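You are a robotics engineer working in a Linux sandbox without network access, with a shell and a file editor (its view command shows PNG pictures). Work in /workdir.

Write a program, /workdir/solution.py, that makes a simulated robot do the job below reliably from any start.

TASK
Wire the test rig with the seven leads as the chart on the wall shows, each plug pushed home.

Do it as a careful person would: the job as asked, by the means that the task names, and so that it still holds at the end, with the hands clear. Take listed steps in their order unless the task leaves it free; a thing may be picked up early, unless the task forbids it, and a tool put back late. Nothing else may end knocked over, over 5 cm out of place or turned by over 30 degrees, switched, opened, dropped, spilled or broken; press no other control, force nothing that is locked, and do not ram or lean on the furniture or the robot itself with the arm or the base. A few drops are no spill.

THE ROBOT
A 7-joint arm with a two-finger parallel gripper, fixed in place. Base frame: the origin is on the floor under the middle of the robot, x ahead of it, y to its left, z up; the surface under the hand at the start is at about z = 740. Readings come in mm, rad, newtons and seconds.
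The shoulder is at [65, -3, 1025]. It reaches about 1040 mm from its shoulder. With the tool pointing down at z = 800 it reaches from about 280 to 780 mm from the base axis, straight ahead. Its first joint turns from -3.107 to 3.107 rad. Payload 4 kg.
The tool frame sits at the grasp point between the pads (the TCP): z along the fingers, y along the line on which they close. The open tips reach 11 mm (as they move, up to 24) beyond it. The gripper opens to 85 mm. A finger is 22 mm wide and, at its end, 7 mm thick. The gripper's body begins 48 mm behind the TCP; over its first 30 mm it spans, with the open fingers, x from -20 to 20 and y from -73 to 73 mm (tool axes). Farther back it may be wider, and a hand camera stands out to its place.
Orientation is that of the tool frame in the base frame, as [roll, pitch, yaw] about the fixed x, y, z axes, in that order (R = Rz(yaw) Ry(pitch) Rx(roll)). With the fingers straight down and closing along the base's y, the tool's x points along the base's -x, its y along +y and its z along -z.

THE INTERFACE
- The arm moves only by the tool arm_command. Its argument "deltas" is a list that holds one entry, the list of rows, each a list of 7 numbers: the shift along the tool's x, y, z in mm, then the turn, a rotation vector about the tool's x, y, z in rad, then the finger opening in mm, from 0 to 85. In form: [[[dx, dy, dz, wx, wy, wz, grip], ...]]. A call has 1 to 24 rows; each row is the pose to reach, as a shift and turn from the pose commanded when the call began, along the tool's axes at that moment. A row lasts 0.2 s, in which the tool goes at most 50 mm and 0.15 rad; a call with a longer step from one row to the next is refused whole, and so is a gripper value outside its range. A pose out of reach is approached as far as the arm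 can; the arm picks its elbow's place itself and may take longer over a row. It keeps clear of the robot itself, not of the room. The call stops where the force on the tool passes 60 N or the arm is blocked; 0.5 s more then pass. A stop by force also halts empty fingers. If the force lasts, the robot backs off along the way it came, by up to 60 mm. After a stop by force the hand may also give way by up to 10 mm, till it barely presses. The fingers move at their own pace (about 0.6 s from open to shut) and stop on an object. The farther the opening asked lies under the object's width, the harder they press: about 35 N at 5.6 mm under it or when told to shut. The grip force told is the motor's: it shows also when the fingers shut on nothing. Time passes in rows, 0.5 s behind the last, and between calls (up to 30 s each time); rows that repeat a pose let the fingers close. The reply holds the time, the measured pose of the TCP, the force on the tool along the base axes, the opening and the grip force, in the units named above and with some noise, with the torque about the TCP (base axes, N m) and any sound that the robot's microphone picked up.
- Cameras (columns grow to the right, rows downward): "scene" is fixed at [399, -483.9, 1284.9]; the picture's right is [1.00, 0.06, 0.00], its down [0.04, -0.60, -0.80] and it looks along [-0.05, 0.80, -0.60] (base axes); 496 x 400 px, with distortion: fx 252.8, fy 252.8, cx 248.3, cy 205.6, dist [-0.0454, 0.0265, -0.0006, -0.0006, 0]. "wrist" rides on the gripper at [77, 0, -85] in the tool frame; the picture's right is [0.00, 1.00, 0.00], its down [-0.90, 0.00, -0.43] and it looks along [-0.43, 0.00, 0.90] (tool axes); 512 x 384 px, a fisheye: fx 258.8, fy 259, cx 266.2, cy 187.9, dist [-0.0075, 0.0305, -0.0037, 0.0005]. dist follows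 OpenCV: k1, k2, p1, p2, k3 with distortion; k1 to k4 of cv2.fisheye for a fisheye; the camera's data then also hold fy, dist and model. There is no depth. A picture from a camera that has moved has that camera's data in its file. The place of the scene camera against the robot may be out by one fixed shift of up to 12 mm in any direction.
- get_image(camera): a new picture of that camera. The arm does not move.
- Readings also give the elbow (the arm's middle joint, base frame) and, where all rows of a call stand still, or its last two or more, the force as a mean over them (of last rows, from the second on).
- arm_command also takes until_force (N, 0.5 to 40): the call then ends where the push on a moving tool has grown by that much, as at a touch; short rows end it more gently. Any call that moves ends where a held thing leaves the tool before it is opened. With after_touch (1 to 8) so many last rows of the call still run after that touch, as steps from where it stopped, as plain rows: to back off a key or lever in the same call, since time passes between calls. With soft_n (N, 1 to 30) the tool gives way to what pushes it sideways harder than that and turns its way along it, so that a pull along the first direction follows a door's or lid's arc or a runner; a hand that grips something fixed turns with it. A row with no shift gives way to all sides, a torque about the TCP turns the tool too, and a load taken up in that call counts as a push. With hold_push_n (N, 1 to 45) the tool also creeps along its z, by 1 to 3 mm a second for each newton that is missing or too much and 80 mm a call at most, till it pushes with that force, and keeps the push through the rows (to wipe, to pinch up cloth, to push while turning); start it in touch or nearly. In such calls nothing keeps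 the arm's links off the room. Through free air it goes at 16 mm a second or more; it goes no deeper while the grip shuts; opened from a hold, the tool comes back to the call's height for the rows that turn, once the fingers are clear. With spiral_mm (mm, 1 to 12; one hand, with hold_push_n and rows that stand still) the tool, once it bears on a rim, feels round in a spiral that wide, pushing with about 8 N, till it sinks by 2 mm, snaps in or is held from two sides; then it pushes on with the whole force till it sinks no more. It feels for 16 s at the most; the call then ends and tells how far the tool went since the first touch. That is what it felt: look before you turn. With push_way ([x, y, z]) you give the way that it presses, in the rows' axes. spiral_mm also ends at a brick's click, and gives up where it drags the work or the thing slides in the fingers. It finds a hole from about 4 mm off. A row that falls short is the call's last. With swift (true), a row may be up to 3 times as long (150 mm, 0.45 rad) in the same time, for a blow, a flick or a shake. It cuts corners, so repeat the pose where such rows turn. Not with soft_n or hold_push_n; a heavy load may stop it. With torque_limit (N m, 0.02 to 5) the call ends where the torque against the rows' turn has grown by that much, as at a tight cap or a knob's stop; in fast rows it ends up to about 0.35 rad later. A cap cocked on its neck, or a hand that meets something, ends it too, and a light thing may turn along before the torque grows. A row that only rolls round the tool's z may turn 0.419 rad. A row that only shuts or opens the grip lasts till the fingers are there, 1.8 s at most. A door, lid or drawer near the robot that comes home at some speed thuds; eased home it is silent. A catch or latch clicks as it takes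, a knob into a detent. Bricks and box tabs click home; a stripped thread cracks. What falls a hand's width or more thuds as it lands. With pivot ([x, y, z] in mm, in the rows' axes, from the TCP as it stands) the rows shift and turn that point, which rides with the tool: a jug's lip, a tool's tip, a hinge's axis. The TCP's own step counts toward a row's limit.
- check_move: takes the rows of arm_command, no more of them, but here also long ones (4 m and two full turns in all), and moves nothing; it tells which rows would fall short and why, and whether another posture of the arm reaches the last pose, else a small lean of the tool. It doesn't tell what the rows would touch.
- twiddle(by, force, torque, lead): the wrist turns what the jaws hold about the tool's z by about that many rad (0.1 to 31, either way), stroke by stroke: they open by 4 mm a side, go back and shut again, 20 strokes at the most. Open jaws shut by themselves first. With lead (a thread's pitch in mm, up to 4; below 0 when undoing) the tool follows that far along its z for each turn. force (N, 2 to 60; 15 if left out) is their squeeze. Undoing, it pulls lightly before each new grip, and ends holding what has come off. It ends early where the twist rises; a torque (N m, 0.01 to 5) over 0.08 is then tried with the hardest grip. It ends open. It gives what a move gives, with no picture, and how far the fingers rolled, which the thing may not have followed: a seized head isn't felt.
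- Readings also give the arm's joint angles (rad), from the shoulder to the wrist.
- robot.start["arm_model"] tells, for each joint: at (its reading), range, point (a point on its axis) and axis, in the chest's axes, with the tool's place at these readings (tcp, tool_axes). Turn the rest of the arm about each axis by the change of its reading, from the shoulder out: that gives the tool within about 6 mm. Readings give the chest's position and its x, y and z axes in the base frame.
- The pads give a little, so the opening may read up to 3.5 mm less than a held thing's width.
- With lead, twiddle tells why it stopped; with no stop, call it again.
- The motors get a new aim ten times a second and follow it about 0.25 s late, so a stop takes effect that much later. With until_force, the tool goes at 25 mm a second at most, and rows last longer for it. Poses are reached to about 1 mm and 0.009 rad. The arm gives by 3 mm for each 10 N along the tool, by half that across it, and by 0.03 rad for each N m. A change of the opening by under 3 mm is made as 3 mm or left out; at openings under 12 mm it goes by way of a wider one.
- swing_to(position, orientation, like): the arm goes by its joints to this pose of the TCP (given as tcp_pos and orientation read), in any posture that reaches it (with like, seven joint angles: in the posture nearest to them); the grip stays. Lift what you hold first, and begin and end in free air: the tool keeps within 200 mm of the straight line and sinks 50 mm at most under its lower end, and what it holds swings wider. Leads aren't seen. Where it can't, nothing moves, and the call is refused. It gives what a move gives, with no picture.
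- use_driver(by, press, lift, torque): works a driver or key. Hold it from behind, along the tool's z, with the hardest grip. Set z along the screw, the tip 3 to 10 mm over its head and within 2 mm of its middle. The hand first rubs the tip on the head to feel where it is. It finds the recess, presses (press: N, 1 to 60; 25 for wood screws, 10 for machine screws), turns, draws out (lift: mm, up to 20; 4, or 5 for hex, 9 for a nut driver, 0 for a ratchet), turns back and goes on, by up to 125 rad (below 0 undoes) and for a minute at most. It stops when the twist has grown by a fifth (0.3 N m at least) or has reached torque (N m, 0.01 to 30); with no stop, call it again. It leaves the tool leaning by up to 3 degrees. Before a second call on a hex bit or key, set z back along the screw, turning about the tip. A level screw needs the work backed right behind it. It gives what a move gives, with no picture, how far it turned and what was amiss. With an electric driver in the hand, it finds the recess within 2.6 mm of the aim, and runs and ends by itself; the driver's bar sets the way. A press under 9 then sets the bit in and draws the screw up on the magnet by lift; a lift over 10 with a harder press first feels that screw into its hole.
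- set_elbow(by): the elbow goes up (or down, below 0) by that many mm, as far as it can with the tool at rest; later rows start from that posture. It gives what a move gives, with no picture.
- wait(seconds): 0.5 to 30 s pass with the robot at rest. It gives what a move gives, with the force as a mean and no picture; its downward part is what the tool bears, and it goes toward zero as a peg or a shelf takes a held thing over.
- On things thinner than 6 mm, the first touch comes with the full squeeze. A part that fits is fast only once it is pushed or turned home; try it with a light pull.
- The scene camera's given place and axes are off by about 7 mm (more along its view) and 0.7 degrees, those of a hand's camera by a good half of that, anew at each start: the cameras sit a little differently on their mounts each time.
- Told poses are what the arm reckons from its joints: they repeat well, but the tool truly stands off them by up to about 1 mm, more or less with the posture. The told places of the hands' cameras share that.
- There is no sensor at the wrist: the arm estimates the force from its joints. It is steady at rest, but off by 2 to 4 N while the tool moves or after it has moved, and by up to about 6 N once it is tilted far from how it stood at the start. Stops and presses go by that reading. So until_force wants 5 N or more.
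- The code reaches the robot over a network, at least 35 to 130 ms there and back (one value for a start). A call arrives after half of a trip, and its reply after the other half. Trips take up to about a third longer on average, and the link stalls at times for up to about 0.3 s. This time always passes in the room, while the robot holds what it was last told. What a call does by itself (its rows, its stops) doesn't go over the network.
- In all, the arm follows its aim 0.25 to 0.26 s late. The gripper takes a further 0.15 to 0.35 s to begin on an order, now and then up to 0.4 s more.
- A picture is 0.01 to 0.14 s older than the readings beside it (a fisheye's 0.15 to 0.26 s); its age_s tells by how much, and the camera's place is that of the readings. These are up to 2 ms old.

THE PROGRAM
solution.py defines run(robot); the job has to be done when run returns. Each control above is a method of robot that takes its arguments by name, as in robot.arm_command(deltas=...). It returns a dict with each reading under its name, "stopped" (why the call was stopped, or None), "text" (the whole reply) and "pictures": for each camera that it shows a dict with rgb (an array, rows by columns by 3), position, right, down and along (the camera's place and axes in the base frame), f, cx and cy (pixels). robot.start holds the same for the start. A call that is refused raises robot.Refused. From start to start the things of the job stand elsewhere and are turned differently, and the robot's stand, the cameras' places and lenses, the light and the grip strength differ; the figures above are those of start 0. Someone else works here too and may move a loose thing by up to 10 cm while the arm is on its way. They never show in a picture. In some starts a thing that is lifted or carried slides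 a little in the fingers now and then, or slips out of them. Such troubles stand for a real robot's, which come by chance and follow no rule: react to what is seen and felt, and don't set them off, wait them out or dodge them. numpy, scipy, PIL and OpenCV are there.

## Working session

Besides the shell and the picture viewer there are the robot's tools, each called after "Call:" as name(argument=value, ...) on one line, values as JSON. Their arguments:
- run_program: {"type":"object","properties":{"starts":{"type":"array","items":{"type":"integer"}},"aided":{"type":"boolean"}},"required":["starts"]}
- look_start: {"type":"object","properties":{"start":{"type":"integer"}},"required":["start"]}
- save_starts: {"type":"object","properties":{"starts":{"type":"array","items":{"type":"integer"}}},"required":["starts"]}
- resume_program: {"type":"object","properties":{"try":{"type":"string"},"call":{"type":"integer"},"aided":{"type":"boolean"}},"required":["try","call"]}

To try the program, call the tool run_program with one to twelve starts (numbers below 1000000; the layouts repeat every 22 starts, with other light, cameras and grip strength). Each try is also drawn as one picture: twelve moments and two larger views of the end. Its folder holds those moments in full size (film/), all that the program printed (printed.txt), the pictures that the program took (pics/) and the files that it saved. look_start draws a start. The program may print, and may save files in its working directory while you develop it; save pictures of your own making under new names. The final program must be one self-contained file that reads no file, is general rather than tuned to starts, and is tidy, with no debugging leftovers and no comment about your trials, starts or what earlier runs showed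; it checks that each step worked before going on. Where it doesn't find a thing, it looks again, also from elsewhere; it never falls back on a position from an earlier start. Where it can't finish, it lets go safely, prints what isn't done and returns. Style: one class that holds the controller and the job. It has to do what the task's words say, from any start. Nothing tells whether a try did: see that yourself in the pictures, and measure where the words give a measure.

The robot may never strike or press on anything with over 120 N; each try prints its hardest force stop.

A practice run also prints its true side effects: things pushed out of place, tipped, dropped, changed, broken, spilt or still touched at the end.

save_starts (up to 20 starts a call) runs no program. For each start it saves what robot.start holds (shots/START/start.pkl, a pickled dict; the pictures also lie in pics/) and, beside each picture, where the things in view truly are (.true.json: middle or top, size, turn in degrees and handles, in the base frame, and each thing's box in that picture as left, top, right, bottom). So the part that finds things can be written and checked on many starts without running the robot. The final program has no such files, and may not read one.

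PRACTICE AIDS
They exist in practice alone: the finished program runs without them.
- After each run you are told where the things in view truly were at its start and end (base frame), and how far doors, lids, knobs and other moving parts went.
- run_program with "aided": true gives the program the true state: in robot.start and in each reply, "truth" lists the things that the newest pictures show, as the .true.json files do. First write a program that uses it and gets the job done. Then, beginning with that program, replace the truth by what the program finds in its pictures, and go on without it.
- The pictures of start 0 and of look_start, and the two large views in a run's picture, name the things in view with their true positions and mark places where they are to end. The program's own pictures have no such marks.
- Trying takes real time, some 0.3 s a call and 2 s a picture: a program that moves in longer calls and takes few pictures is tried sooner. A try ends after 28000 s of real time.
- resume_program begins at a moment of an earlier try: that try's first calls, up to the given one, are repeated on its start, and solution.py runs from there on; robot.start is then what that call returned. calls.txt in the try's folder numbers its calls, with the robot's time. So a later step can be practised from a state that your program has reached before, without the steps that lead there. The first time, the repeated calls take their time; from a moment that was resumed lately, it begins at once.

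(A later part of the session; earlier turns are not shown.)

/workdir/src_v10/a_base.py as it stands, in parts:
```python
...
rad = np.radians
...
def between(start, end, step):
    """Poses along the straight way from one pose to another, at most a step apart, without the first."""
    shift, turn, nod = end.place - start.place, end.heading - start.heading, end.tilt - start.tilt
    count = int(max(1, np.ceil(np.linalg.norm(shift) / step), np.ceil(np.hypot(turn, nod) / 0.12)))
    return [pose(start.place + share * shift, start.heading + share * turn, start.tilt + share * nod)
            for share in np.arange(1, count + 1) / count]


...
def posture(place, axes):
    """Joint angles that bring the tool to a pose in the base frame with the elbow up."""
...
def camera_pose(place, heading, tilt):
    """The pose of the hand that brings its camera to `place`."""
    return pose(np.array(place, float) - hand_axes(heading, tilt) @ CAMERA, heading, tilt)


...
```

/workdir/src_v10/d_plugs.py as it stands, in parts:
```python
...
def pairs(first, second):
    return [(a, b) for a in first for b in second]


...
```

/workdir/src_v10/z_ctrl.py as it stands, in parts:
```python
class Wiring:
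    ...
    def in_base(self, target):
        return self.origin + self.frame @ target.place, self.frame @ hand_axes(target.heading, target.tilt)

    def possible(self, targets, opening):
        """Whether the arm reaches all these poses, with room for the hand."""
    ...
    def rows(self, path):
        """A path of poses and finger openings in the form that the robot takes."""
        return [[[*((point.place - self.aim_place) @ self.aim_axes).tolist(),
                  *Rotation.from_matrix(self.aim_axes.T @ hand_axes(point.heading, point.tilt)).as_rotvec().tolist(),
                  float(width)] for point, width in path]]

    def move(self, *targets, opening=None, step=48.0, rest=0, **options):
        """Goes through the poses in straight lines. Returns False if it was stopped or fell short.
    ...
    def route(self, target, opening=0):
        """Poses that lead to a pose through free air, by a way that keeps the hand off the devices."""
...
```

Call:
run_program(starts=[166,167,168,169,170,172,173,174,176,182,193,197])

```text
start 166: the program ran to its end; ended at 45 s after 29 calls; force stops 0; side effects: none; picture: runs/035_start166/film.png
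truly, at the start (base frame, mm): red power lead middle [56.0, 626.0, 743.0]; red power plug middle [163.0, 669.0, 746.0], turned -80.0 degrees; red power plug middle [172.0, 622.0, 746.0], turned -80.0 degrees; yellow network lead middle [198.0, 557.0, 743.0]; yellow network plug middle [264.0, 653.0, 747.0], turned -46.0 degrees; yellow network plug middle [297.0, 619.0, 747.0], turned -46.0 degrees; red power lead middle [264.0, 410.0, 743.0]; red power plug middle [307.0, 518.0, 746.0], turned -34.0 degrees; red power plug middle [347.0, 491.0, 746.0], turned -34.0 degrees; blue usb lead middle [403.0, 318.0, 743.0]; blue usb plug middle [433.0, 429.0, 746.0], turned -27.0 degrees; blue usb plug middle [476.0, 407.0, 746.0], turned -27.0 degrees; black video lead middle [514.0, 258.0, 743.0]; black video plug middle [571.0, 358.0, 746.0], turned -42.0 degrees; black video plug middle [607.0, 326.0, 746.0], turned -42.0 degrees; green audio lead middle [583.0, 151.0, 748.0]
truly, at the end (base frame, mm): red power lead middle [56.0, 626.0, 743.0]; red power plug middle [163.0, 669.0, 746.0], turned -80.0 degrees; red power plug middle [172.0, 622.0, 746.0], turned -80.0 degrees; yellow network lead middle [198.0, 557.0, 743.0]; yellow network plug middle [264.0, 653.0, 747.0], turned -46.0 degrees; yellow network plug middle [297.0, 619.0, 747.0], turned -46.0 degrees; red power lead middle [264.0, 410.0, 743.0]; red power plug middle [307.0, 518.0, 746.0], turned -34.0 degrees; red power plug middle [347.0, 491.0, 746.0], turned -34.0 degrees; blue usb lead middle [403.0, 318.0, 743.0]; blue usb plug middle [433.0, 429.0, 746.0], turned -27.0 degrees; blue usb plug middle [476.0, 407.0, 746.0], turned -27.0 degrees; black video lead middle [514.0, 258.0, 743.0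]; black video plug middle [571.0, 358.0, 746.0], turned -42.0 degrees; black video plug middle [607.0, 326.0, 746.0], turned -42.0 degrees; green audio lead middle [583.0, 151.0, 748.0]
Stopped: a pose was out of reach
Not plugged in: hub DC IN, hub NET, supply OUT 1, supply OUT 2, console NET, console DC IN, console USB, console VIDEO, console AUDIO, analyser USB, analyser IN, analyser OUT, monitor AUDIO, monitor VIDEO

start 167: the program ran to its end; ended at 857 s after 409 calls; force stops 0; side effects: none; picture: runs/035_start167/film.png
truly, at the start (base frame, mm): red power lead middle [313.0, 193.0, 743.0]; red power plug middle [423.0, 230.0, 746.0], turned -83.0 degrees; red power plug middle [429.0, 182.0, 746.0], turned -83.0 degrees; yellow network lead middle [347.0, 104.0, 743.0]; yellow network plug middle [458.0, 140.0, 747.0], turned -84.0 degrees; yellow network plug middle [463.0, 92.0, 747.0], turned -84.0 degrees; red power lead middle [383.0, -22.0, 744.0]; red power plug middle [479.0, 44.0, 747.0], turned -67.0 degrees; red power plug middle [496.0, -2.0, 746.0], turned -66.0 degrees; blue usb lead middle [360.0, -18.0, 744.0]; blue usb plug middle [463.0, -75.0, 747.0], turned -130.0 degrees; blue usb plug middle [430.0, -106.0, 746.0], turned -129.0 degrees; black video lead middle [392.0, -195.0, 743.0]; black video plug middle [505.0, -218.0, 746.0], turned -113.0 degrees; black video plug middle [486.0, -262.0, 746.0], turned -113.0 degrees; green audio lead middle [422.0, -386.0, 742.0]
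truly, at the end (base frame, mm): red power lead middle [461.0, 190.0, 760.0]; red power plug middle [570.0, 252.0, 780.0], turned -90.0 degrees; red power plug middle [570.0, 125.0, 780.0], turned -90.0 degrees; yellow network lead middle [471.0, 97.0, 764.0]; yellow network plug middle [571.0, 203.0, 780.0], turned -90.0 degrees; yellow network plug middle [571.0, -7.0, 780.0], turned -90.0 degrees; red power lead middle [488.0, -42.0, 763.0]; red power plug middle [570.0, 72.0, 780.0], turned -90.0 degrees; red power plug middle [570.0, -55.0, 780.0], turned -90.0 degrees; blue usb lead middle [486.0, -139.0, 761.0]; blue usb plug middle [569.0, -103.0, 780.0], turned -91.0 degrees; blue usb plug middle [569.0, -263.0, 780.0], turned -91.0 degrees; black video lead middle [464.0, -231.0, 762.0]; black video plug middle [569.0, -152.0, 780.0], turned -90.0 degrees; black video plug middle [570.0, -311.0, 780.0], turned -90.0 degrees; green audio lead middle [474.0, -314.0, 764.0]
All seven leads are plugged in.

start 168: the program ran to its end; ended at 932 s after 471 calls; force stops 0; side effects: none; picture: runs/035_start168/film.png
truly, at the start (base frame, mm): red power lead middle [81.0, 446.0, 743.0]; red power plug middle [140.0, 546.0, 746.0], turned -43.0 degrees; red power plug middle [176.0, 513.0, 746.0], turned -43.0 degrees; yellow network lead middle [282.0, 401.0, 743.0]; yellow network plug middle [319.0, 491.0, 747.0], turned -9.0 degrees; yellow network plug middle [367.0, 484.0, 747.0], turned -9.0 degrees; red power lead middle [225.0, 304.0, 743.0]; red power plug middle [309.0, 383.0, 746.0], turned -59.0 degrees; red power plug middle [334.0, 342.0, 746.0], turned -59.0 degrees; blue usb lead middle [348.0, 248.0, 743.0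]; blue usb plug middle [415.0, 342.0, 746.0], turned -47.0 degrees; blue usb plug middle [447.0, 307.0, 746.0], turned -47.0 degrees; black video lead middle [436.0, 253.0, 743.0]; black video plug middle [513.0, 343.0, 746.0], turned -62.0 degrees; black video plug middle [536.0, 301.0, 746.0], turned -62.0 degrees; green audio lead middle [497.0, 178.0, 742.0]
truly, at the end (base frame, mm): red power lead middle [192.0, 531.0, 760.0]; red power plug middle [225.0, 652.0, 780.0], turned -45.0 degrees; red power plug middle [314.0, 562.0, 780.0], turned -45.0 degrees; yellow network lead middle [259.0, 482.0, 764.0]; yellow network plug middle [261.0, 618.0, 780.0], turned -45.0 degrees; yellow network plug middle [410.0, 469.0, 780.0], turned -45.0 degrees; red power lead middle [319.0, 404.0, 762.0]; red power plug middle [352.0, 524.0, 780.0], turned -45.0 degrees; red power plug middle [442.0, 435.0, 780.0], turned -45.0 degrees; blue usb lead middle [468.0, 261.0, 761.0]; blue usb plug middle [476.0, 400.0, 780.0], turned -44.0 degrees; blue usb plug middle [589.0, 287.0, 779.0], turned -44.0 degrees; black video lead middle [493.0, 242.0, 761.0]; black video plug middle [510.0, 366.0, 780.0], turned -45.0 degrees; black video plug middle [623.0, 253.0, 780.0], turned -45.0 degrees; green audio lead middle [557.0, 184.0, 766.0]
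All seven leads are plugged in.

start 169: the program ran to its end; ended at 983 s after 475 calls; force stops 0; side effects: none; picture: runs/035_start169/film.png
truly, at the start (base frame, mm): red power lead middle [328.0, 171.0, 743.0]; red power plug middle [429.0, 227.0, 746.0], turned -73.0 degrees; red power plug middle [443.0, 182.0, 746.0], turned -73.0 degrees; yellow network lead middle [382.0, 102.0, 743.0]; yellow network plug middle [492.0, 139.0, 747.0], turned -83.0 degrees; yellow network plug middle [498.0, 91.0, 747.0], turned -83.0 degrees; red power lead middle [411.0, -31.0, 743.0]; red power plug middle [521.0, 6.0, 746.0], turned -83.0 degrees; red power plug middle [527.0, -42.0, 746.0], turned -83.0 degrees; blue usb lead middle [429.0, -157.0, 743.0]; blue usb plug middle [520.0, -86.0, 746.0], turned -64.0 degrees; blue usb plug middle [541.0, -130.0, 746.0], turned -64.0 degrees; black video lead middle [438.0, -228.0, 743.0]; black video plug middle [543.0, -180.0, 746.0], turned -77.0 degrees; black video plug middle [554.0, -227.0, 746.0], turned -77.0 degrees; green audio lead middle [426.0, -346.0, 742.0]
truly, at the end (base frame, mm): red power lead middle [461.0, 190.0, 761.0]; red power plug middle [570.0, 252.0, 780.0], turned -90.0 degrees; red power plug middle [570.0, 125.0, 780.0], turned -90.0 degrees; yellow network lead middle [470.0, 97.0, 766.0]; yellow network plug middle [571.0, 203.0, 780.0], turned -90.0 degrees; yellow network plug middle [571.0, -8.0, 780.0], turned -90.0 degrees; red power lead middle [461.0, 9.0, 761.0]; red power plug middle [570.0, 72.0, 780.0], turned -90.0 degrees; red power plug middle [570.0, -55.0, 780.0], turned -90.0 degrees; blue usb lead middle [466.0, -197.0, 764.0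]; blue usb plug middle [569.0, -103.0, 780.0], turned -90.0 degrees; blue usb plug middle [569.0, -263.0, 780.0], turned -90.0 degrees; black video lead middle [465.0, -224.0, 763.0]; black video plug middle [569.0, -152.0, 780.0], turned -90.0 degrees; black video plug middle [569.0, -311.0, 780.0], turned -91.0 degrees; green audio lead middle [474.0, -312.0, 765.0]
All seven leads are plugged in.

start 170: the program ran to its end; ended at 739 s after 374 calls; force stops 0; side effects: none; picture: runs/035_start170/film.png
truly, at the start (base frame, mm): red power lead middle [151.0, 549.0, 743.0]; red power plug middle [230.0, 634.0, 746.0], turned -55.0 degrees; red power plug middle [258.0, 595.0, 746.0], turned -55.0 degrees; yellow network lead middle [206.0, 502.0, 743.0]; yellow network plug middle [304.0, 568.0, 747.0], turned -68.0 degrees; yellow network plug middle [320.0, 522.0, 747.0], turned -69.0 degrees; red power lead middle [329.0, 389.0, 743.0]; red power plug middle [408.0, 474.0, 746.0], turned -55.0 degrees; red power plug middle [435.0, 434.0, 746.0], turned -55.0 degrees; blue usb lead middle [470.0, 299.0, 743.0]; blue usb plug middle [578.0, 340.0, 746.0], turned -81.0 degrees; blue usb plug middle [585.0, 293.0, 746.0], turned -81.0 degrees; black video lead middle [490.0, 142.0, 743.0]; black video plug middle [488.0, 258.0, 746.0], turned -11.0 degrees; black video plug middle [535.0, 248.0, 746.0], turned -11.0 degrees; green audio lead middle [601.0, 138.0, 748.0]
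truly, at the end (base frame, mm): red power lead middle [228.0, 566.0, 761.0]; red power plug middle [260.0, 687.0, 780.0], turned -45.0 degrees; red power plug middle [350.0, 597.0, 780.0], turned -45.0 degrees; yellow network lead middle [303.0, 505.0, 763.0]; yellow network plug middle [296.0, 653.0, 780.0], turned -43.0 degrees; yellow network plug middle [445.0, 505.0, 780.0], turned -45.0 degrees; red power lead middle [355.0, 439.0, 760.0]; red power plug middle [387.0, 560.0, 780.0], turned -45.0 degrees; red power plug middle [477.0, 470.0, 780.0], turned -45.0 degrees; blue usb lead middle [505.0, 297.0, 763.0]; blue usb plug middle [511.0, 436.0, 780.0], turned -44.0 degrees; blue usb plug middle [624.0, 323.0, 780.0], turned -45.0 degrees; black video lead middle [521.0, 277.0, 762.0]; black video plug middle [545.0, 401.0, 779.0], turned -45.0 degrees; black video plug middle [658.0, 289.0, 780.0], turned -46.0 degrees; green audio lead middle [592.0, 227.0, 759.0]
All seven leads are plugged in.

start 172: the program ran to its end; ended at 931 s after 454 calls; force stops 0; side effects: none; picture: runs/035_start172/film.png
truly, at the start (base frame, mm): red power lead middle [226.0, 429.0, 743.0]; red power plug middle [285.0, 529.0, 746.0], turned -43.0 degrees; red power plug middle [320.0, 496.0, 746.0], turned -43.0 degrees; yellow network lead middle [252.0, 324.0, 743.0]; yellow network plug middle [306.0, 427.0, 747.0], turned -39.0 degrees; yellow network plug middle [344.0, 397.0, 747.0], turned -39.0 degrees; red power lead middle [338.0, 304.0, 743.0]; red power plug middle [421.0, 385.0, 746.0], turned -58.0 degrees; red power plug middle [447.0, 344.0, 746.0], turned -58.0 degrees; blue usb lead middle [420.0, 197.0, 743.0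]; blue usb plug middle [471.0, 300.0, 746.0], turned -39.0 degrees; blue usb plug middle [509.0, 270.0, 746.0], turned -39.0 degrees; black video lead middle [513.0, 137.0, 743.0]; black video plug middle [598.0, 216.0, 746.0], turned -59.0 degrees; black video plug middle [623.0, 175.0, 746.0], turned -59.0 degrees; green audio lead middle [540.0, 10.0, 742.0]
truly, at the end (base frame, mm): red power lead middle [263.0, 460.0, 761.0]; red power plug middle [295.0, 581.0, 780.0], turned -45.0 degrees; red power plug middle [385.0, 491.0, 780.0], turned -45.0 degrees; yellow network lead middle [335.0, 401.0, 765.0]; yellow network plug middle [331.0, 548.0, 780.0], turned -45.0 degrees; yellow network plug middle [480.0, 398.0, 780.0], turned -45.0 degrees; red power lead middle [391.0, 332.0, 761.0]; red power plug middle [423.0, 454.0, 780.0], turned -45.0 degrees; red power plug middle [512.0, 364.0, 780.0], turned -45.0 degrees; blue usb lead middle [528.0, 198.0, 762.0]; blue usb plug middle [546.0, 330.0, 780.0], turned -45.0 degrees; blue usb plug middle [659.0, 217.0, 780.0], turned -46.0 degrees; black video lead middle [563.0, 164.0, 761.0]; black video plug middle [581.0, 295.0, 780.0], turned -45.0 degrees; black video plug middle [693.0, 183.0, 780.0], turned -45.0 degrees; green audio lead middle [627.0, 113.0, 766.0]
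All seven leads are plugged in.

start 173: the program ran to its end; ended at 733 s after 358 calls; force stops 0; side effects: none; picture: runs/035_start173/film.png
truly, at the start (base frame, mm): red power lead middle [150.0, 603.0, 743.0]; red power plug middle [247.0, 667.0, 746.0], turned -69.0 degrees; red power plug middle [265.0, 622.0, 746.0], turned -69.0 degrees; yellow network lead middle [190.0, 438.0, 743.0]; yellow network plug middle [282.0, 511.0, 747.0], turned -63.0 degrees; yellow network plug middle [303.0, 468.0, 747.0], turned -63.0 degrees; red power lead middle [333.0, 369.0, 744.0]; red power plug middle [378.0, 477.0, 746.0], turned -32.0 degrees; red power plug middle [408.0, 452.0, 746.0], turned -32.0 degrees; blue usb lead middle [360.0, 315.0, 744.0]; blue usb plug middle [437.0, 395.0, 746.0], turned -57.0 degrees; blue usb plug middle [465.0, 370.0, 746.0], turned -53.0 degrees; black video lead middle [429.0, 221.0, 743.0]; black video plug middle [518.0, 295.0, 746.0], turned -62.0 degrees; black video plug middle [540.0, 252.0, 746.0], turned -62.0 degrees; green audio lead middle [583.0, 170.0, 742.0]
truly, at the end (base frame, mm): red power lead middle [228.0, 566.0, 760.0]; red power plug middle [260.0, 687.0, 780.0], turned -45.0 degrees; red power plug middle [350.0, 597.0, 780.0], turned -45.0 degrees; yellow network lead middle [300.0, 508.0, 764.0]; yellow network plug middle [296.0, 654.0, 780.0], turned -45.0 degrees; yellow network plug middle [445.0, 504.0, 780.0], turned -45.0 degrees; red power lead middle [388.0, 422.0, 762.0]; red power plug middle [387.0, 560.0, 780.0], turned -45.0 degrees; red power plug middle [477.0, 470.0, 780.0], turned -45.0 degrees; blue usb lead middle [482.0, 319.0, 765.0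]; blue usb plug middle [511.0, 436.0, 780.0], turned -45.0 degrees; blue usb plug middle [624.0, 323.0, 780.0], turned -46.0 degrees; black video lead middle [527.0, 270.0, 762.0]; black video plug middle [546.0, 401.0, 780.0], turned -45.0 degrees; black video plug middle [658.0, 289.0, 780.0], turned -45.0 degrees; green audio lead middle [592.0, 218.0, 766.0]
All seven leads are plugged in.

start 174: the program ran to its end; ended at 772 s after 384 calls; force stops 0; side effects: none; picture: runs/035_start174/film.png
truly, at the start (base frame, mm): red power lead middle [448.0, 126.0, 743.0]; red power plug middle [544.0, 192.0, 746.0], turned -70.0 degrees; red power plug middle [560.0, 147.0, 746.0], turned -68.0 degrees; yellow network lead middle [434.0, 84.0, 745.0]; yellow network plug middle [548.0, 67.0, 747.0], turned -108.0 degrees; yellow network plug middle [538.0, 35.0, 747.0], turned -104.0 degrees; red power lead middle [501.0, 24.0, 744.0]; red power plug middle [609.0, 33.0, 746.0], turned -88.0 degrees; red power plug middle [610.0, -15.0, 746.0], turned -89.0 degrees; blue usb lead middle [443.0, -47.0, 743.0]; blue usb plug middle [557.0, -58.0, 746.0], turned -108.0 degrees; blue usb plug middle [543.0, -104.0, 746.0], turned -108.0 degrees; black video lead middle [430.0, -340.0, 743.0]; black video plug middle [525.0, -275.0, 746.0], turned -66.0 degrees; black video plug middle [544.0, -319.0, 746.0], turned -67.0 degrees; green audio lead middle [430.0, -419.0, 742.0]
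truly, at the end (base frame, mm): red power lead middle [511.0, 139.0, 761.0]; red power plug middle [620.0, 202.0, 780.0], turned -90.0 degrees; red power plug middle [620.0, 75.0, 780.0], turned -90.0 degrees; yellow network lead middle [522.0, 41.0, 760.0]; yellow network plug middle [621.0, 153.0, 780.0], turned -89.0 degrees; yellow network plug middle [621.0, -58.0, 780.0], turned -90.0 degrees; red power lead middle [525.0, -3.0, 764.0]; red power plug middle [620.0, 22.0, 780.0], turned -90.0 degrees; red power plug middle [620.0, -105.0, 780.0], turned -90.0 degrees; blue usb lead middle [514.0, -233.0, 762.0]; blue usb plug middle [620.0, -153.0, 780.0], turned -90.0 degrees; blue usb plug middle [620.0, -313.0, 780.0], turned -90.0 degrees; black video lead middle [514.0, -281.0, 762.0]; black video plug middle [619.0, -202.0, 780.0], turned -90.0 degrees; black video plug middle [620.0, -361.0, 780.0], turned -90.0 degrees; green audio lead middle [525.0, -364.0, 767.0]
All seven leads are plugged in.

start 176: the program ran to its end; ended at 896 s after 438 calls; force stops 0; side effects: none; picture: runs/035_start176/film.png
truly, at the start (base frame, mm): red power lead middle [156.0, 491.0, 743.0]; red power plug middle [207.0, 598.0, 746.0], turned -38.0 degrees; red power plug middle [244.0, 564.0, 747.0], turned -36.0 degrees; yellow network lead middle [245.0, 503.0, 744.0]; yellow network plug middle [341.0, 569.0, 747.0], turned -67.0 degrees; yellow network plug middle [359.0, 525.0, 747.0], turned -67.0 degrees; red power lead middle [344.0, 332.0, 744.0]; red power plug middle [403.0, 434.0, 746.0], turned -38.0 degrees; red power plug middle [429.0, 405.0, 746.0], turned -39.0 degrees; blue usb lead middle [364.0, 279.0, 744.0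]; blue usb plug middle [461.0, 341.0, 746.0], turned -66.0 degrees; blue usb plug middle [477.0, 298.0, 746.0], turned -71.0 degrees; black video lead middle [524.0, 197.0, 743.0]; black video plug middle [576.0, 300.0, 746.0], turned -38.0 degrees; black video plug middle [614.0, 270.0, 746.0], turned -38.0 degrees; green audio lead middle [613.0, 134.0, 742.0]
truly, at the end (base frame, mm): red power lead middle [266.0, 528.0, 761.0]; red power plug middle [295.0, 652.0, 780.0], turned -45.0 degrees; red power plug middle [385.0, 562.0, 780.0], turned -45.0 degrees; yellow network lead middle [338.0, 471.0, 761.0]; yellow network plug middle [331.0, 618.0, 780.0], turned -44.0 degrees; yellow network plug middle [480.0, 469.0, 780.0], turned -46.0 degrees; red power lead middle [409.0, 391.0, 760.0]; red power plug middle [423.0, 524.0, 780.0], turned -45.0 degrees; red power plug middle [513.0, 435.0, 780.0], turned -45.0 degrees; blue usb lead middle [514.0, 297.0, 764.0]; blue usb plug middle [546.0, 401.0, 780.0], turned -45.0 degrees; blue usb plug middle [659.0, 287.0, 780.0], turned -45.0 degrees; black video lead middle [562.0, 235.0, 762.0]; black video plug middle [581.0, 366.0, 780.0], turned -45.0 degrees; black video plug middle [693.0, 253.0, 780.0], turned -45.0 degrees; green audio lead middle [625.0, 186.0, 763.0]
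All seven leads are plugged in.

start 182: the program ran to its end; ended at 1442 s after 768 calls; force stops 0; side effects: none; picture: runs/035_start182/film.png
truly, at the start (base frame, mm): red power lead middle [184.0, 428.0, 743.0]; red power plug middle [230.0, 534.0, 746.0], turned -36.0 degrees; red power plug middle [269.0, 506.0, 746.0], turned -36.0 degrees; yellow network lead middle [285.0, 328.0, 744.0]; yellow network plug middle [296.0, 445.0, 747.0], turned -15.0 degrees; yellow network plug middle [341.0, 431.0, 747.0], turned -17.0 degrees; red power lead middle [331.0, 279.0, 743.0]; red power plug middle [399.0, 373.0, 746.0], turned -41.0 degrees; red power plug middle [428.0, 339.0, 746.0], turned -48.0 degrees; blue usb lead middle [398.0, 222.0, 743.0]; blue usb plug middle [491.0, 289.0, 746.0], turned -67.0 degrees; blue usb plug middle [511.0, 245.0, 746.0], turned -67.0 degrees; black video lead middle [498.0, 128.0, 743.0]; black video plug middle [572.0, 217.0, 746.0], turned -52.0 degrees; black video plug middle [602.0, 179.0, 746.0], turned -52.0 degrees; green audio lead middle [547.0, -41.0, 742.0]
truly, at the end (base frame, mm): red power lead middle [263.0, 459.0, 762.0]; red power plug middle [295.0, 581.0, 780.0], turned -45.0 degrees; red power plug middle [385.0, 491.0, 781.0], turned -45.0 degrees; yellow network lead middle [336.0, 401.0, 764.0]; yellow network plug middle [331.0, 547.0, 780.0], turned -44.0 degrees; yellow network plug middle [481.0, 398.0, 780.0], turned -45.0 degrees; red power lead middle [391.0, 332.0, 760.0]; red power plug middle [423.0, 454.0, 780.0], turned -45.0 degrees; red power plug middle [512.0, 364.0, 780.0], turned -46.0 degrees; blue usb lead middle [527.0, 199.0, 761.0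]; blue usb plug middle [546.0, 330.0, 780.0], turned -45.0 degrees; blue usb plug middle [659.0, 217.0, 780.0], turned -46.0 degrees; black video lead middle [563.0, 163.0, 762.0]; black video plug middle [581.0, 294.0, 780.0], turned -42.0 degrees; black video plug middle [693.0, 183.0, 780.0], turned -45.0 degrees; green audio lead middle [627.0, 112.0, 767.0]
Setback: a plug slipped out of the fingers
All seven leads are plugged in.

start 193: the program ran to its end; ended at 2121 s after 1035 calls; force stops 0; side effects: none; picture: runs/035_start193/film.png
truly, at the start (base frame, mm): red power lead middle [349.0, 224.0, 743.0]; red power plug middle [439.0, 297.0, 747.0], turned -63.0 degrees; red power plug middle [464.0, 250.0, 747.0], turned -67.0 degrees; yellow network lead middle [399.0, 241.0, 745.0]; yellow network plug middle [506.0, 195.0, 747.0], turned -126.0 degrees; yellow network plug middle [479.0, 155.0, 747.0], turned -125.0 degrees; red power lead middle [305.0, -35.0, 743.0]; red power plug middle [419.0, -12.0, 746.0], turned -90.0 degrees; red power plug middle [418.0, -60.0, 746.0], turned -90.0 degrees; blue usb lead middle [395.0, 28.0, 743.0]; blue usb plug middle [510.0, 35.0, 746.0], turned -99.0 degrees; blue usb plug middle [503.0, -12.0, 746.0], turned -99.0 degrees; black video lead middle [353.0, -153.0, 743.0]; black video plug middle [466.0, -133.0, 746.0], turned -92.0 degrees; black video plug middle [465.0, -181.0, 746.0], turned -92.0 degrees; green audio lead middle [428.0, -296.0, 742.0]
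truly, at the end (base frame, mm): red power lead middle [464.0, 226.0, 761.0]; red power plug middle [569.0, 302.0, 780.0], turned -90.0 degrees; red power plug middle [569.0, 175.0, 781.0], turned -90.0 degrees; yellow network lead middle [471.0, 145.0, 763.0]; yellow network plug middle [571.0, 253.0, 780.0], turned -90.0 degrees; yellow network plug middle [571.0, 42.0, 780.0], turned -90.0 degrees; red power lead middle [462.0, 59.0, 759.0]; red power plug middle [569.0, 122.0, 780.0], turned -89.0 degrees; red power plug middle [570.0, -5.0, 780.0], turned -90.0 degrees; blue usb lead middle [464.0, -133.0, 763.0]; blue usb plug middle [570.0, -53.0, 780.0], turned -90.0 degrees; blue usb plug middle [569.0, -213.0, 780.0], turned -91.0 degrees; black video lead middle [464.0, -181.0, 762.0]; black video plug middle [569.0, -102.0, 780.0], turned -90.0 degrees; black video plug middle [569.0, -261.0, 780.0], turned -91.0 degrees; green audio lead middle [475.0, -264.0, 760.0]
All seven leads are plugged in.

start 197: the program ran to its end; ended at 836 s after 400 calls; force stops 0; side effects: none; picture: runs/035_start197/film.png
truly, at the start (base frame, mm): red power lead middle [-37.0, 569.0, 743.0]; red power plug middle [58.0, 636.0, 746.0], turned -67.0 degrees; red power plug middle [77.0, 592.0, 746.0], turned -67.0 degrees; yellow network lead middle [81.0, 511.0, 743.0]; yellow network plug middle [186.0, 563.0, 747.0], turned -75.0 degrees; yellow network plug middle [198.0, 517.0, 747.0], turned -75.0 degrees; red power lead middle [202.0, 415.0, 743.0]; red power plug middle [281.0, 499.0, 746.0], turned -55.0 degrees; red power plug middle [309.0, 460.0, 746.0], turned -55.0 degrees; blue usb lead middle [313.0, 343.0, 743.0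]; blue usb plug middle [360.0, 448.0, 746.0], turned -36.0 degrees; blue usb plug middle [399.0, 420.0, 746.0], turned -36.0 degrees; black video lead middle [423.0, 253.0, 744.0]; black video plug middle [432.0, 368.0, 746.0], turned -16.0 degrees; black video plug middle [478.0, 354.0, 746.0], turned -16.0 degrees; green audio lead middle [402.0, 136.0, 742.0]
truly, at the end (base frame, mm): red power lead middle [121.0, 601.0, 761.0]; red power plug middle [154.0, 722.0, 780.0], turned -45.0 degrees; red power plug middle [243.0, 632.0, 779.0], turned -45.0 degrees; yellow network lead middle [194.0, 543.0, 763.0]; yellow network plug middle [190.0, 689.0, 780.0], turned -44.0 degrees; yellow network plug middle [339.0, 540.0, 780.0], turned -46.0 degrees; red power lead middle [249.0, 474.0, 760.0]; red power plug middle [281.0, 595.0, 780.0], turned -45.0 degrees; red power plug middle [371.0, 505.0, 780.0], turned -45.0 degrees; blue usb lead middle [407.0, 328.0, 765.0]; blue usb plug middle [405.0, 471.0, 780.0], turned -44.0 degrees; blue usb plug middle [518.0, 357.0, 779.0], turned -44.0 degrees; black video lead middle [419.0, 308.0, 762.0]; black video plug middle [440.0, 436.0, 780.0], turned -44.0 degrees; black video plug middle [552.0, 324.0, 780.0], turned -45.0 degrees; green audio lead middle [486.0, 253.0, 768.0]
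All seven leads are plugged in.
```

```bash
cd /workdir && cmp solution.py final_v10.py; grep -n "say(\|DEV\|pickle" solution.py | cut -c1-100; cat runs/035_start166/calls.txt | tr '\n' ';'; echo; for f in runs/035_start166/pics/*_wrist.json; do echo $(basename $f) $(cut -c1-150 $f); done; cat src/b_rig.py
```

```text
32:DEVICES = ((392, 288, 807), (274, 149, 843), (132, -114, 808), (-125, -271, 828), (-285, -401, 90
150:    obstacles = [((0, right, 0), (WALL_X, left, top)) for left, right, top in DEVICES]
1 9.2 s swing_to;2 9.3 s get_image;3 13.1 s arm_command;4 13.1 s get_image;5 15.1 s arm_command;6 15.2 s get_image;7 18.0 s arm_command;8 18.1 s get_image;9 20.5 s arm_command;10 20.6 s get_image;11 22.6 s arm_command;12 22.6 s get_image;13 25.4 s arm_command;14 25.5 s get_image;15 28.0 s arm_command;16 28.0 s get_image;17 30.1 s arm_command;18 30.2 s get_image;19 33.1 s arm_command;20 33.2 s get_image;21 35.6 s arm_command;22 35.7 s get_image;23 37.6 s arm_command;24 37.7 s get_image;25 40.5 s arm_command;26 40.6 s get_image;27 44.5 s arm_command;28 44.6 s get_image;29 45.4 s arm_command;
000_wrist.json {"position": [441.6, 162.6, 1171.6], "right": [0.0007, 1.0, -0.0004], "down": [0.9024, -0.0005, 0.4309], "along": [0.4309, -0.0006, -0.9024], "f": 258
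003_wrist.json {"position": [307.5, 301.8, 1109.3], "right": [0.7005, -0.7137, 0.0002], "down": [-0.7136, -0.7005, 0.0112], "along": [-0.0079, -0.008, -0.9999], "f":
005_wrist.json {"position": [187.9, 570.2, 1084.0], "right": [0.7053, -0.7089, -0.0006], "down": [-0.7055, -0.7019, 0.0977], "along": [-0.0697, -0.0685, -0.9952], "f
008_wrist.json {"position": [263.4, 563.6, 964.5], "right": [0.9557, -0.2942, 0.003], "down": [-0.293, -0.9527, -0.0799], "along": [0.0264, 0.0755, -0.9968], "f": 25
010_wrist.json {"position": [181.8, 646.7, 964.4], "right": [0.2952, -0.9554, 0.0016], "down": [-0.9527, -0.2945, -0.0754], "along": [0.0725, 0.0207, -0.9972], "f":
013_wrist.json {"position": [321.8, 435.7, 1084.4], "right": [0.7066, -0.7076, 0.0039], "down": [-0.7047, -0.7033, 0.0938], "along": [-0.0636, -0.0691, -0.9956], "f"
015_wrist.json {"position": [398.5, 430.4, 965.5], "right": [0.9564, -0.2921, -0.0006], "down": [-0.2913, -0.9537, -0.0753], "along": [0.0215, 0.0722, -0.9971], "f":
017_wrist.json {"position": [316.1, 512.1, 964.4], "right": [0.2949, -0.9555, -0.0005], "down": [-0.9528, -0.294, -0.0755], "along": [0.0719, 0.0227, -0.9972], "f":
020_wrist.json {"position": [463.4, 293.9, 1085.3], "right": [0.7032, -0.711, 0.0001], "down": [-0.708, -0.7002, 0.0923], "along": [-0.0655, -0.065, -0.9958], "f": 2
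022_wrist.json {"position": [540.3, 288.0, 964.3], "right": [0.9562, -0.2928, -0.0024], "down": [-0.2921, -0.9532, -0.0778], "along": [0.0206, 0.0751, -0.997], "f":
025_wrist.json {"position": [457.5, 371.4, 964.5], "right": [0.2931, -0.9561, 0.003], "down": [-0.953, -0.2924, -0.0792], "along": [0.0766, 0.0203, -0.9969], "f": 25
027_wrist.json {"position": [598.3, 160.2, 1084.1], "right": [0.7059, -0.7083, 0.0005], "down": [-0.7049, -0.7025, 0.0985], "along": [-0.0695, -0.0698, -0.9952], "f"
029_wrist.json {"position": [673.9, 153.8, 964.5], "right": [0.9552, -0.2961, 0.0025], "down": [-0.2949, -0.9521, -0.081], "along": [0.0263, 0.0766, -0.9967], "f": 2
032_wrist.json {"position": [592.1, 236.9, 964.7], "right": [0.2905, -0.9569, -0.0004], "down": [-0.9541, -0.2896, -0.0775], "along": [0.0741, 0.0229, -0.997], "f":
034_wrist.json {"position": [381.1, 362.1, 1084.7], "right": [0.7039, -0.7103, -0.0007], "down": [-0.7072, -0.701, 0.0924], "along": [-0.0662, -0.0644, -0.9958], "f"
# ---------------------------------------------------------------- finding the rig

def search_rig(view):
    """Looks for the row of coloured plates. Returns its heading, its middle and how well it fits."""
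    a, b, _ = np.moveaxis(chroma(view.rgb), -1, 0)
    layers = {"red": ramp(a, 0.32, 0.52), "yellow": ramp(b, 0.45, 0.65) * ramp(a, -0.15, 0.05),
              "blue": ramp(b, -0.08, -0.28) * ramp(a, 0.05, -0.15), "green": ramp(a, -0.08, -0.28) * ramp(b, 0.1, 0.3)}
    cell = 5.0
    span = steps(-1000, 1000, cell)
    points = grid(SOCKET_Z * UP, ahead(0), ahead(np.pi / 2), span, span)
    plan = sample(view, np.stack(list(layers.values()), -1), points)
    plan = cv2.GaussianBlur(plan, (0, 0), 1.2)
    best = (0.0, np.zeros(3), 0.0)
    for heading in rad(np.arange(-180, 180, 1.0)):
        places = grid(SOCKET_Z * UP, ahead(heading), ahead(heading + np.pi / 2), steps(400, 850, cell), steps(-850, 850, cell))
        cells = ((places - span[0]) / cell).astype(np.float32)
        row = cv2.remap(plan, cells[..., 1], cells[..., 0], cv2.INTER_LINEAR)
        spots = np.sqrt(np.maximum(row - np.maximum(np.roll(row, 5, 1), np.roll(row, -5, 1)), 0) + 0.02) - np.sqrt(0.02)
        score = sum(np.roll(spots[..., list(layers).index(colour)], -round(y / cell), 1)
                    for colour, y in zip(SOCKET_COLOURS, SOCKET_Y) if colour in layers)
        if score.max() > best[2]:
            best = (heading, places.reshape(-1, 3)[score.argmax()], score.max())
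    return best


def find_plate(view, centre, colour, reach):
    """Pixels of the four corners of the plate that is within `reach` of `centre`, or None."""
    sight = centre - view.place
    if sight[0] < 0.4 * np.linalg.norm(sight) or np.linalg.norm(sight) > 400:
        return None
    if not in_sight(view, centre + PLATE_CORNERS[None] * [0, *PLATE + 2 * reach]).all():
        return None
    cell = 0.5
    across, up = (steps(-half - reach - 6, half + reach + 6, cell) for half in PLATE / 2)
    rgb = sample(view, view.rgb.astype(np.float32), grid(centre, ahead(np.pi / 2), UP, across, up))
    strength = tint(rgb, colour)
    size = np.round(PLATE / cell).astype(int)
    contrast = ndimage.uniform_filter(strength, size) - ndimage.uniform_filter(strength, size + 8)
    contrast[(abs(across) > reach)[:, None] | (abs(up) > reach)] = -1
    middle = np.unravel_index(contrast.argmax(), contrast.shape)
    if contrast.max() < 0.03:
        return None
    smooth = cv2.GaussianBlur(rgb, (0, 0), 1.0)
    edges = []
    for axis, places in enumerate((across, up)):
        band = np.arange(-size[1 - axis] // 2 + 6, size[1 - axis] // 2 - 5) + middle[1 - axis]
        slope = np.linalg.norm(np.gradient(smooth.take(band, 1 - axis).mean(1 - axis), axis=0), axis=1)
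        for side in (-1, 1):
            first = middle[axis] + side * size[axis] // 2 - 5
            peak = first + slope[first:first + 11].argmax()
            before, at, after = slope[peak - 1:peak + 2]
            edges.append(places[peak] + cell * np.clip((after - before) / (4 * at - 2 * before - 2 * after + 1e-9), -1, 1))
    if abs(np.diff(edges)[::2] - PLATE).max() > 3:
        return None
    return project(view, centre + np.array([[0, y, z] for y in edges[:2] for z in edges[2:]]))


def seam_of(view, across):
    """Points on the front of the shut fingers' pads, by their distance from the seam between the two."""
    x, y, z = view.tool.T
    return grid(view.tcp + FINGER_HALF * x, y, z, across, steps(4, 12, 2))


def find_seam(view):
    """The picture's column in which the dark seam between the shut fingers shows."""
    across = steps(-9, 9, 0.1)
    light = ndimage.gaussian_filter1d(sample(view, view.rgb.astype(np.float32), seam_of(view, across)).mean((1, 2)), 4)
    groove = np.minimum(light[:-50], light[50:]) - light[25:-25]
    return project(view, seam_of(view, across[[25 + groove.argmax()]]))[..., 0].mean()


def fit_rig(views):
    """Fits the sockets and the camera's mounting error to the plates and the shut fingers in the views.

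    Returns the mounting error, the rig's origin and heading, the sockets in that frame,
    how often each was seen and the typical misfit in pixels.
    """
    count = len(SOCKET_Y)
    spread = np.r_[[5.0] * 3, [0.01] * 3, 50, 50, 0.1, 0.3, 1, 1, [0.5] * count, [0.4] * count]

    def sockets_of(x):
        return np.column_stack([x[12:12 + count], SOCKET_Y + x[12 + count:], np.full(count, SOCKET_Z + x[9])])

    def placed(x, points):
        return points @ turned(x[8]).T + [x[6], x[7], 0]

    def misfits(x):
        outlines = placed(x, sockets_of(x)[:, None] + PLATE_CORNERS * [0, *PLATE + x[10:12]])
        errors = []
        for view, found in zip(views, plates):
            mount(view, x[:6])
            errors += [(project(view, outlines[list(found)]) - list(found.values())).ravel()] if found else []
            errors += [[4 * (project(view, seam_of(view, [0.0]))[..., 0].mean() - seam)]]
        return np.concatenate([*errors, 0.5 * x / spread])

    x, seam = np.zeros(len(spread)), np.median([find_seam(view) for view in views])
    for reach in (14, 6, 3):
        plates = []
        for view in views:
            mount(view, x[:6])
            found = {k: find_plate(view, centre, SOCKET_COLOURS[k], reach) for k, centre in enumerate(placed(x, sockets_of(x)))}
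            plates.append({k: pixels for k, pixels in found.items() if pixels is not None})
        fit = least_squares(misfits, x, x_scale=spread, loss="soft_l1", f_scale=0.4, max_nfev=20)
        x = fit.x
    return SimpleNamespace(mount_error=x[:6], origin=np.array([x[6], x[7], 0]), heading=x[8], sockets=sockets_of(x),
                           seen=np.array([sum(k in found for found in plates) for k in range(count)]),
                           misfit=np.median(abs(fit.fun)))
```

View /workdir/runs/035_start166/film.png

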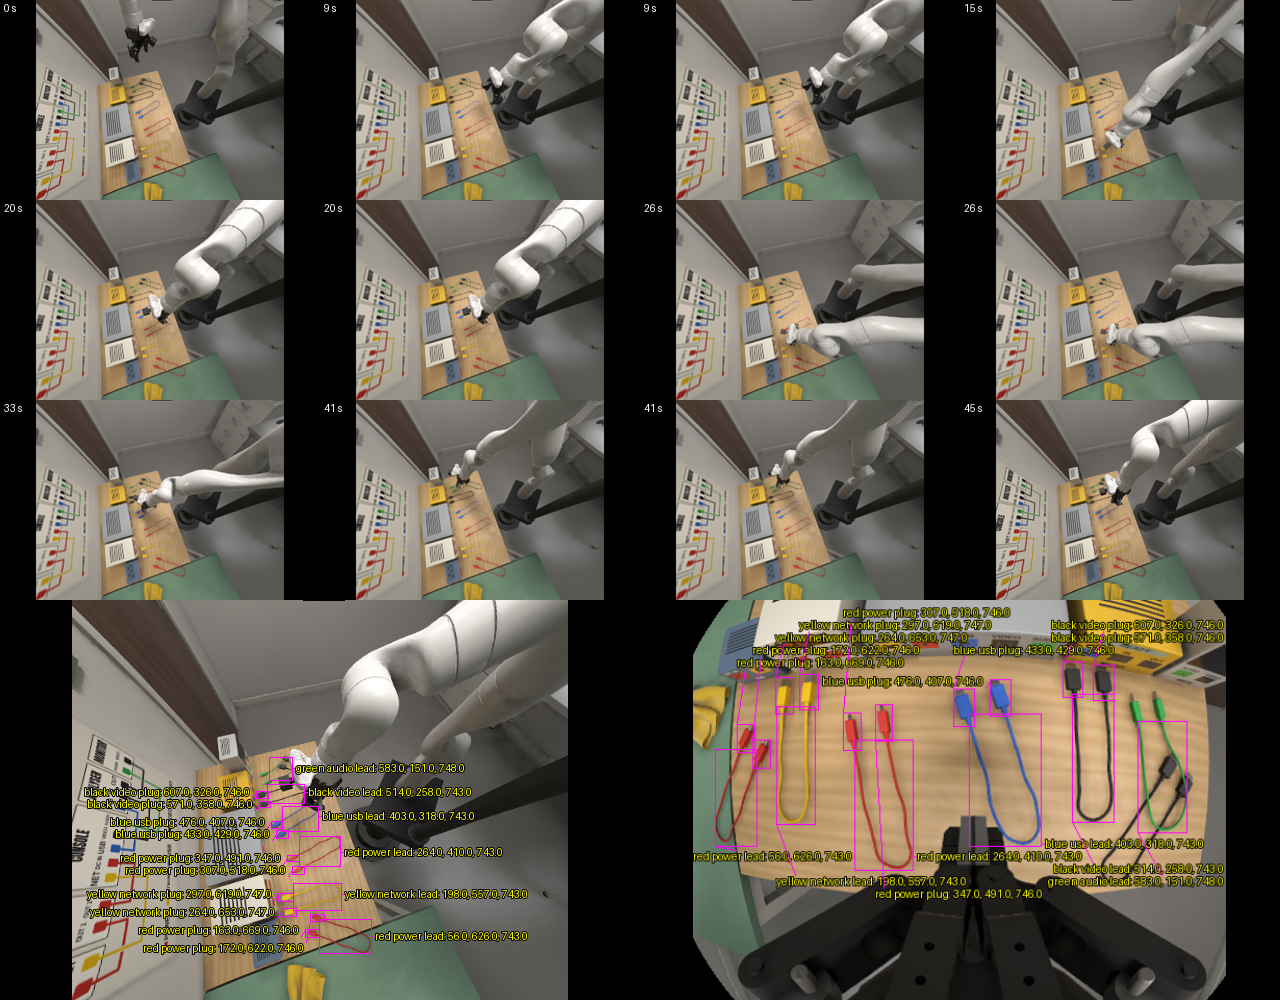

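Call:
save_starts(starts=[166,182,193])

```text
shots/166: start.pkl, pics/000_scene.true.json, pics/000_wrist.true.json
shots/182: start.pkl, pics/000_scene.true.json, pics/000_wrist.true.json
shots/193: start.pkl, pics/000_scene.true.json, pics/000_wrist.true.json
```

```bash
cd /workdir && python3 refit.py runs/035_start166 166 "[]" 0 28 && cat > a1.txt <<'E'
print(w.reading['joint angles'], posture(*w.in_base(w.at)).round(2), w.reading['elbow'])
target = camera_pose([-30, 0, 1150], 0, rad(68))
print([p.place.round() for p in w.route(target)], posture(*w.in_base(target)).round(2), w.possible([target], 0))
print(robot.check_move(deltas=w.rows(pairs(between(w.at, target, 48), [0])))['text'][:600].replace(' ', '_'))
w.move(target)
print(w.reading['text'][:600])
E
python3 build.py resume runs/035_start166 28 act a1.txt
```

```text
[2 3 5 5 6 5 2 5 5 5 5 5 4 3] 0.14451393896373435 [493.59966522 475.22857768   0.        ]
[]
```

Call:
resume_program(try="035_start166", call=28)

```text
start 166: the program ran to its end; ended at 46 s after 2 calls; force stops 0; side effects: none; picture: runs/037_start166/film.png
truly, at the start (base frame, mm): red power lead middle [56.0, 626.0, 743.0]; red power plug middle [163.0, 669.0, 746.0], turned -80.0 degrees; red power plug middle [172.0, 622.0, 746.0], turned -80.0 degrees; yellow network lead middle [198.0, 557.0, 743.0]; yellow network plug middle [264.0, 653.0, 747.0], turned -46.0 degrees; yellow network plug middle [297.0, 619.0, 747.0], turned -46.0 degrees; red power lead middle [264.0, 410.0, 743.0]; red power plug middle [307.0, 518.0, 746.0], turned -34.0 degrees; red power plug middle [347.0, 491.0, 746.0], turned -34.0 degrees; blue usb lead middle [403.0, 318.0, 743.0]; blue usb plug middle [433.0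, 429.0, 746.0], turned -27.0 degrees; blue usb plug middle [476.0, 407.0, 746.0], turned -27.0 degrees; black video lead middle [514.0, 258.0, 743.0]; black video plug middle [571.0, 358.0, 746.0], turned -42.0 degrees; black video plug middle [607.0, 326.0, 746.0], turned -42.0 degrees; green audio lead middle [583.0, 151.0, 748.0]
truly, at the end (base frame, mm): red power lead middle [56.0, 626.0, 743.0]; red power plug middle [163.0, 669.0, 746.0], turned -80.0 degrees; red power plug middle [172.0, 622.0, 746.0], turned -80.0 degrees; yellow network lead middle [198.0, 557.0, 743.0]; yellow network plug middle [264.0, 653.0, 747.0], turned -46.0 degrees; yellow network plug middle [297.0, 619.0, 747.0], turned -46.0 degrees; red power lead middle [264.0, 410.0, 743.0]; red power plug middle [307.0, 518.0, 746.0], turned -34.0 degrees; red power plug middle [347.0, 491.0, 746.0], turned -34.0 degrees; blue usb lead middle [403.0, 318.0, 743.0]; blue usb plug middle [433.0, 429.0, 746.0], turned -27.0 degrees; blue usb plug middle [476.0, 407.0, 746.0], turned -27.0 degrees; black video lead middle [514.0, 258.0, 743.0]; black video plug middle [571.0, 358.0, 746.0], turned -42.0 degrees; black video plug middle [607.0, 326.0, 746.0], turned -42.0 degrees; green audio lead middle [583.0, 151.0, 748.0]
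out of reach, approached as far as the arm can: row 1 (row 1: the arm would meet the robot's body; s
joints allow a turn about the tool's z of: [0.0, 0.0]
chest position: [0.1, 0.0, 1024.7]
chest axes: [[1.0, 0.0, 0.0], [0.0, 1.0, 0.0], [0.0, 0.0, 1.0]]
```

```bash
cd /workdir && d=$(ls -d runs/*_start166 | tail -1); echo $d; cut -c1-700 $d/say.txt; python3 build.py final; cmp solution.py final_v10.py
```

```text
runs/037_start166
[1.719, 0.236, 1.031, 2.002, -0.347, 0.686, 0.278] [ 0.87  0.16  0.    1.98  0.05  0.65 -0.13] [53.0, 103.9, 1433.1]
[array([  20.,    0., 1047.])] [ 0.86  0.43  0.    2.02  2.99  0.5  -3.04] True
would_fall_short:_row_1,_2,_3,_4,_5,_6,_7_(row_1:_the_arm_would_meet_the_robot's_body;_short_by_28.0_mm_and_0.105_rad;_another_posture_of_the_arm_reaches_the_last_pose)
46 halted [-197.    0.  981.] None ["out of reach, approached as far as the arm can: row 1 (row 1: the arm would meet the robot's body; short by 28.0 mm and 0.105 rad)"]
time: 45.5
tcp_pos: [353.7, 336.2, 980.6]
orientation: [3.136, -0.368, 0.782]
contact_force: [-0.5, -0.7, -0.4]
torque: [0.02, -0.22, -0.03]
width: 0.0
finger_force: 27.9
joint angles: [1.723, 0.241, 1.03, 1.998, -0.349, 0.672, 0.274]
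elbow: [51.9, 105.1, 1431.9]
out of reach, approached as far as the arm can: row 1 (row 1: the arm would meet the robot's body; short by 28.0 mm and 0.105 rad)
joints allow a turn about the tool's z of: [0.0, 0.0]
chest position: [0.1, 0.0, 1024.7]
chest axes: [[1.0, 0.0, 0.0], [0.0, 1.0, 0.0], [0.0, 0.0, 1.0]]
```

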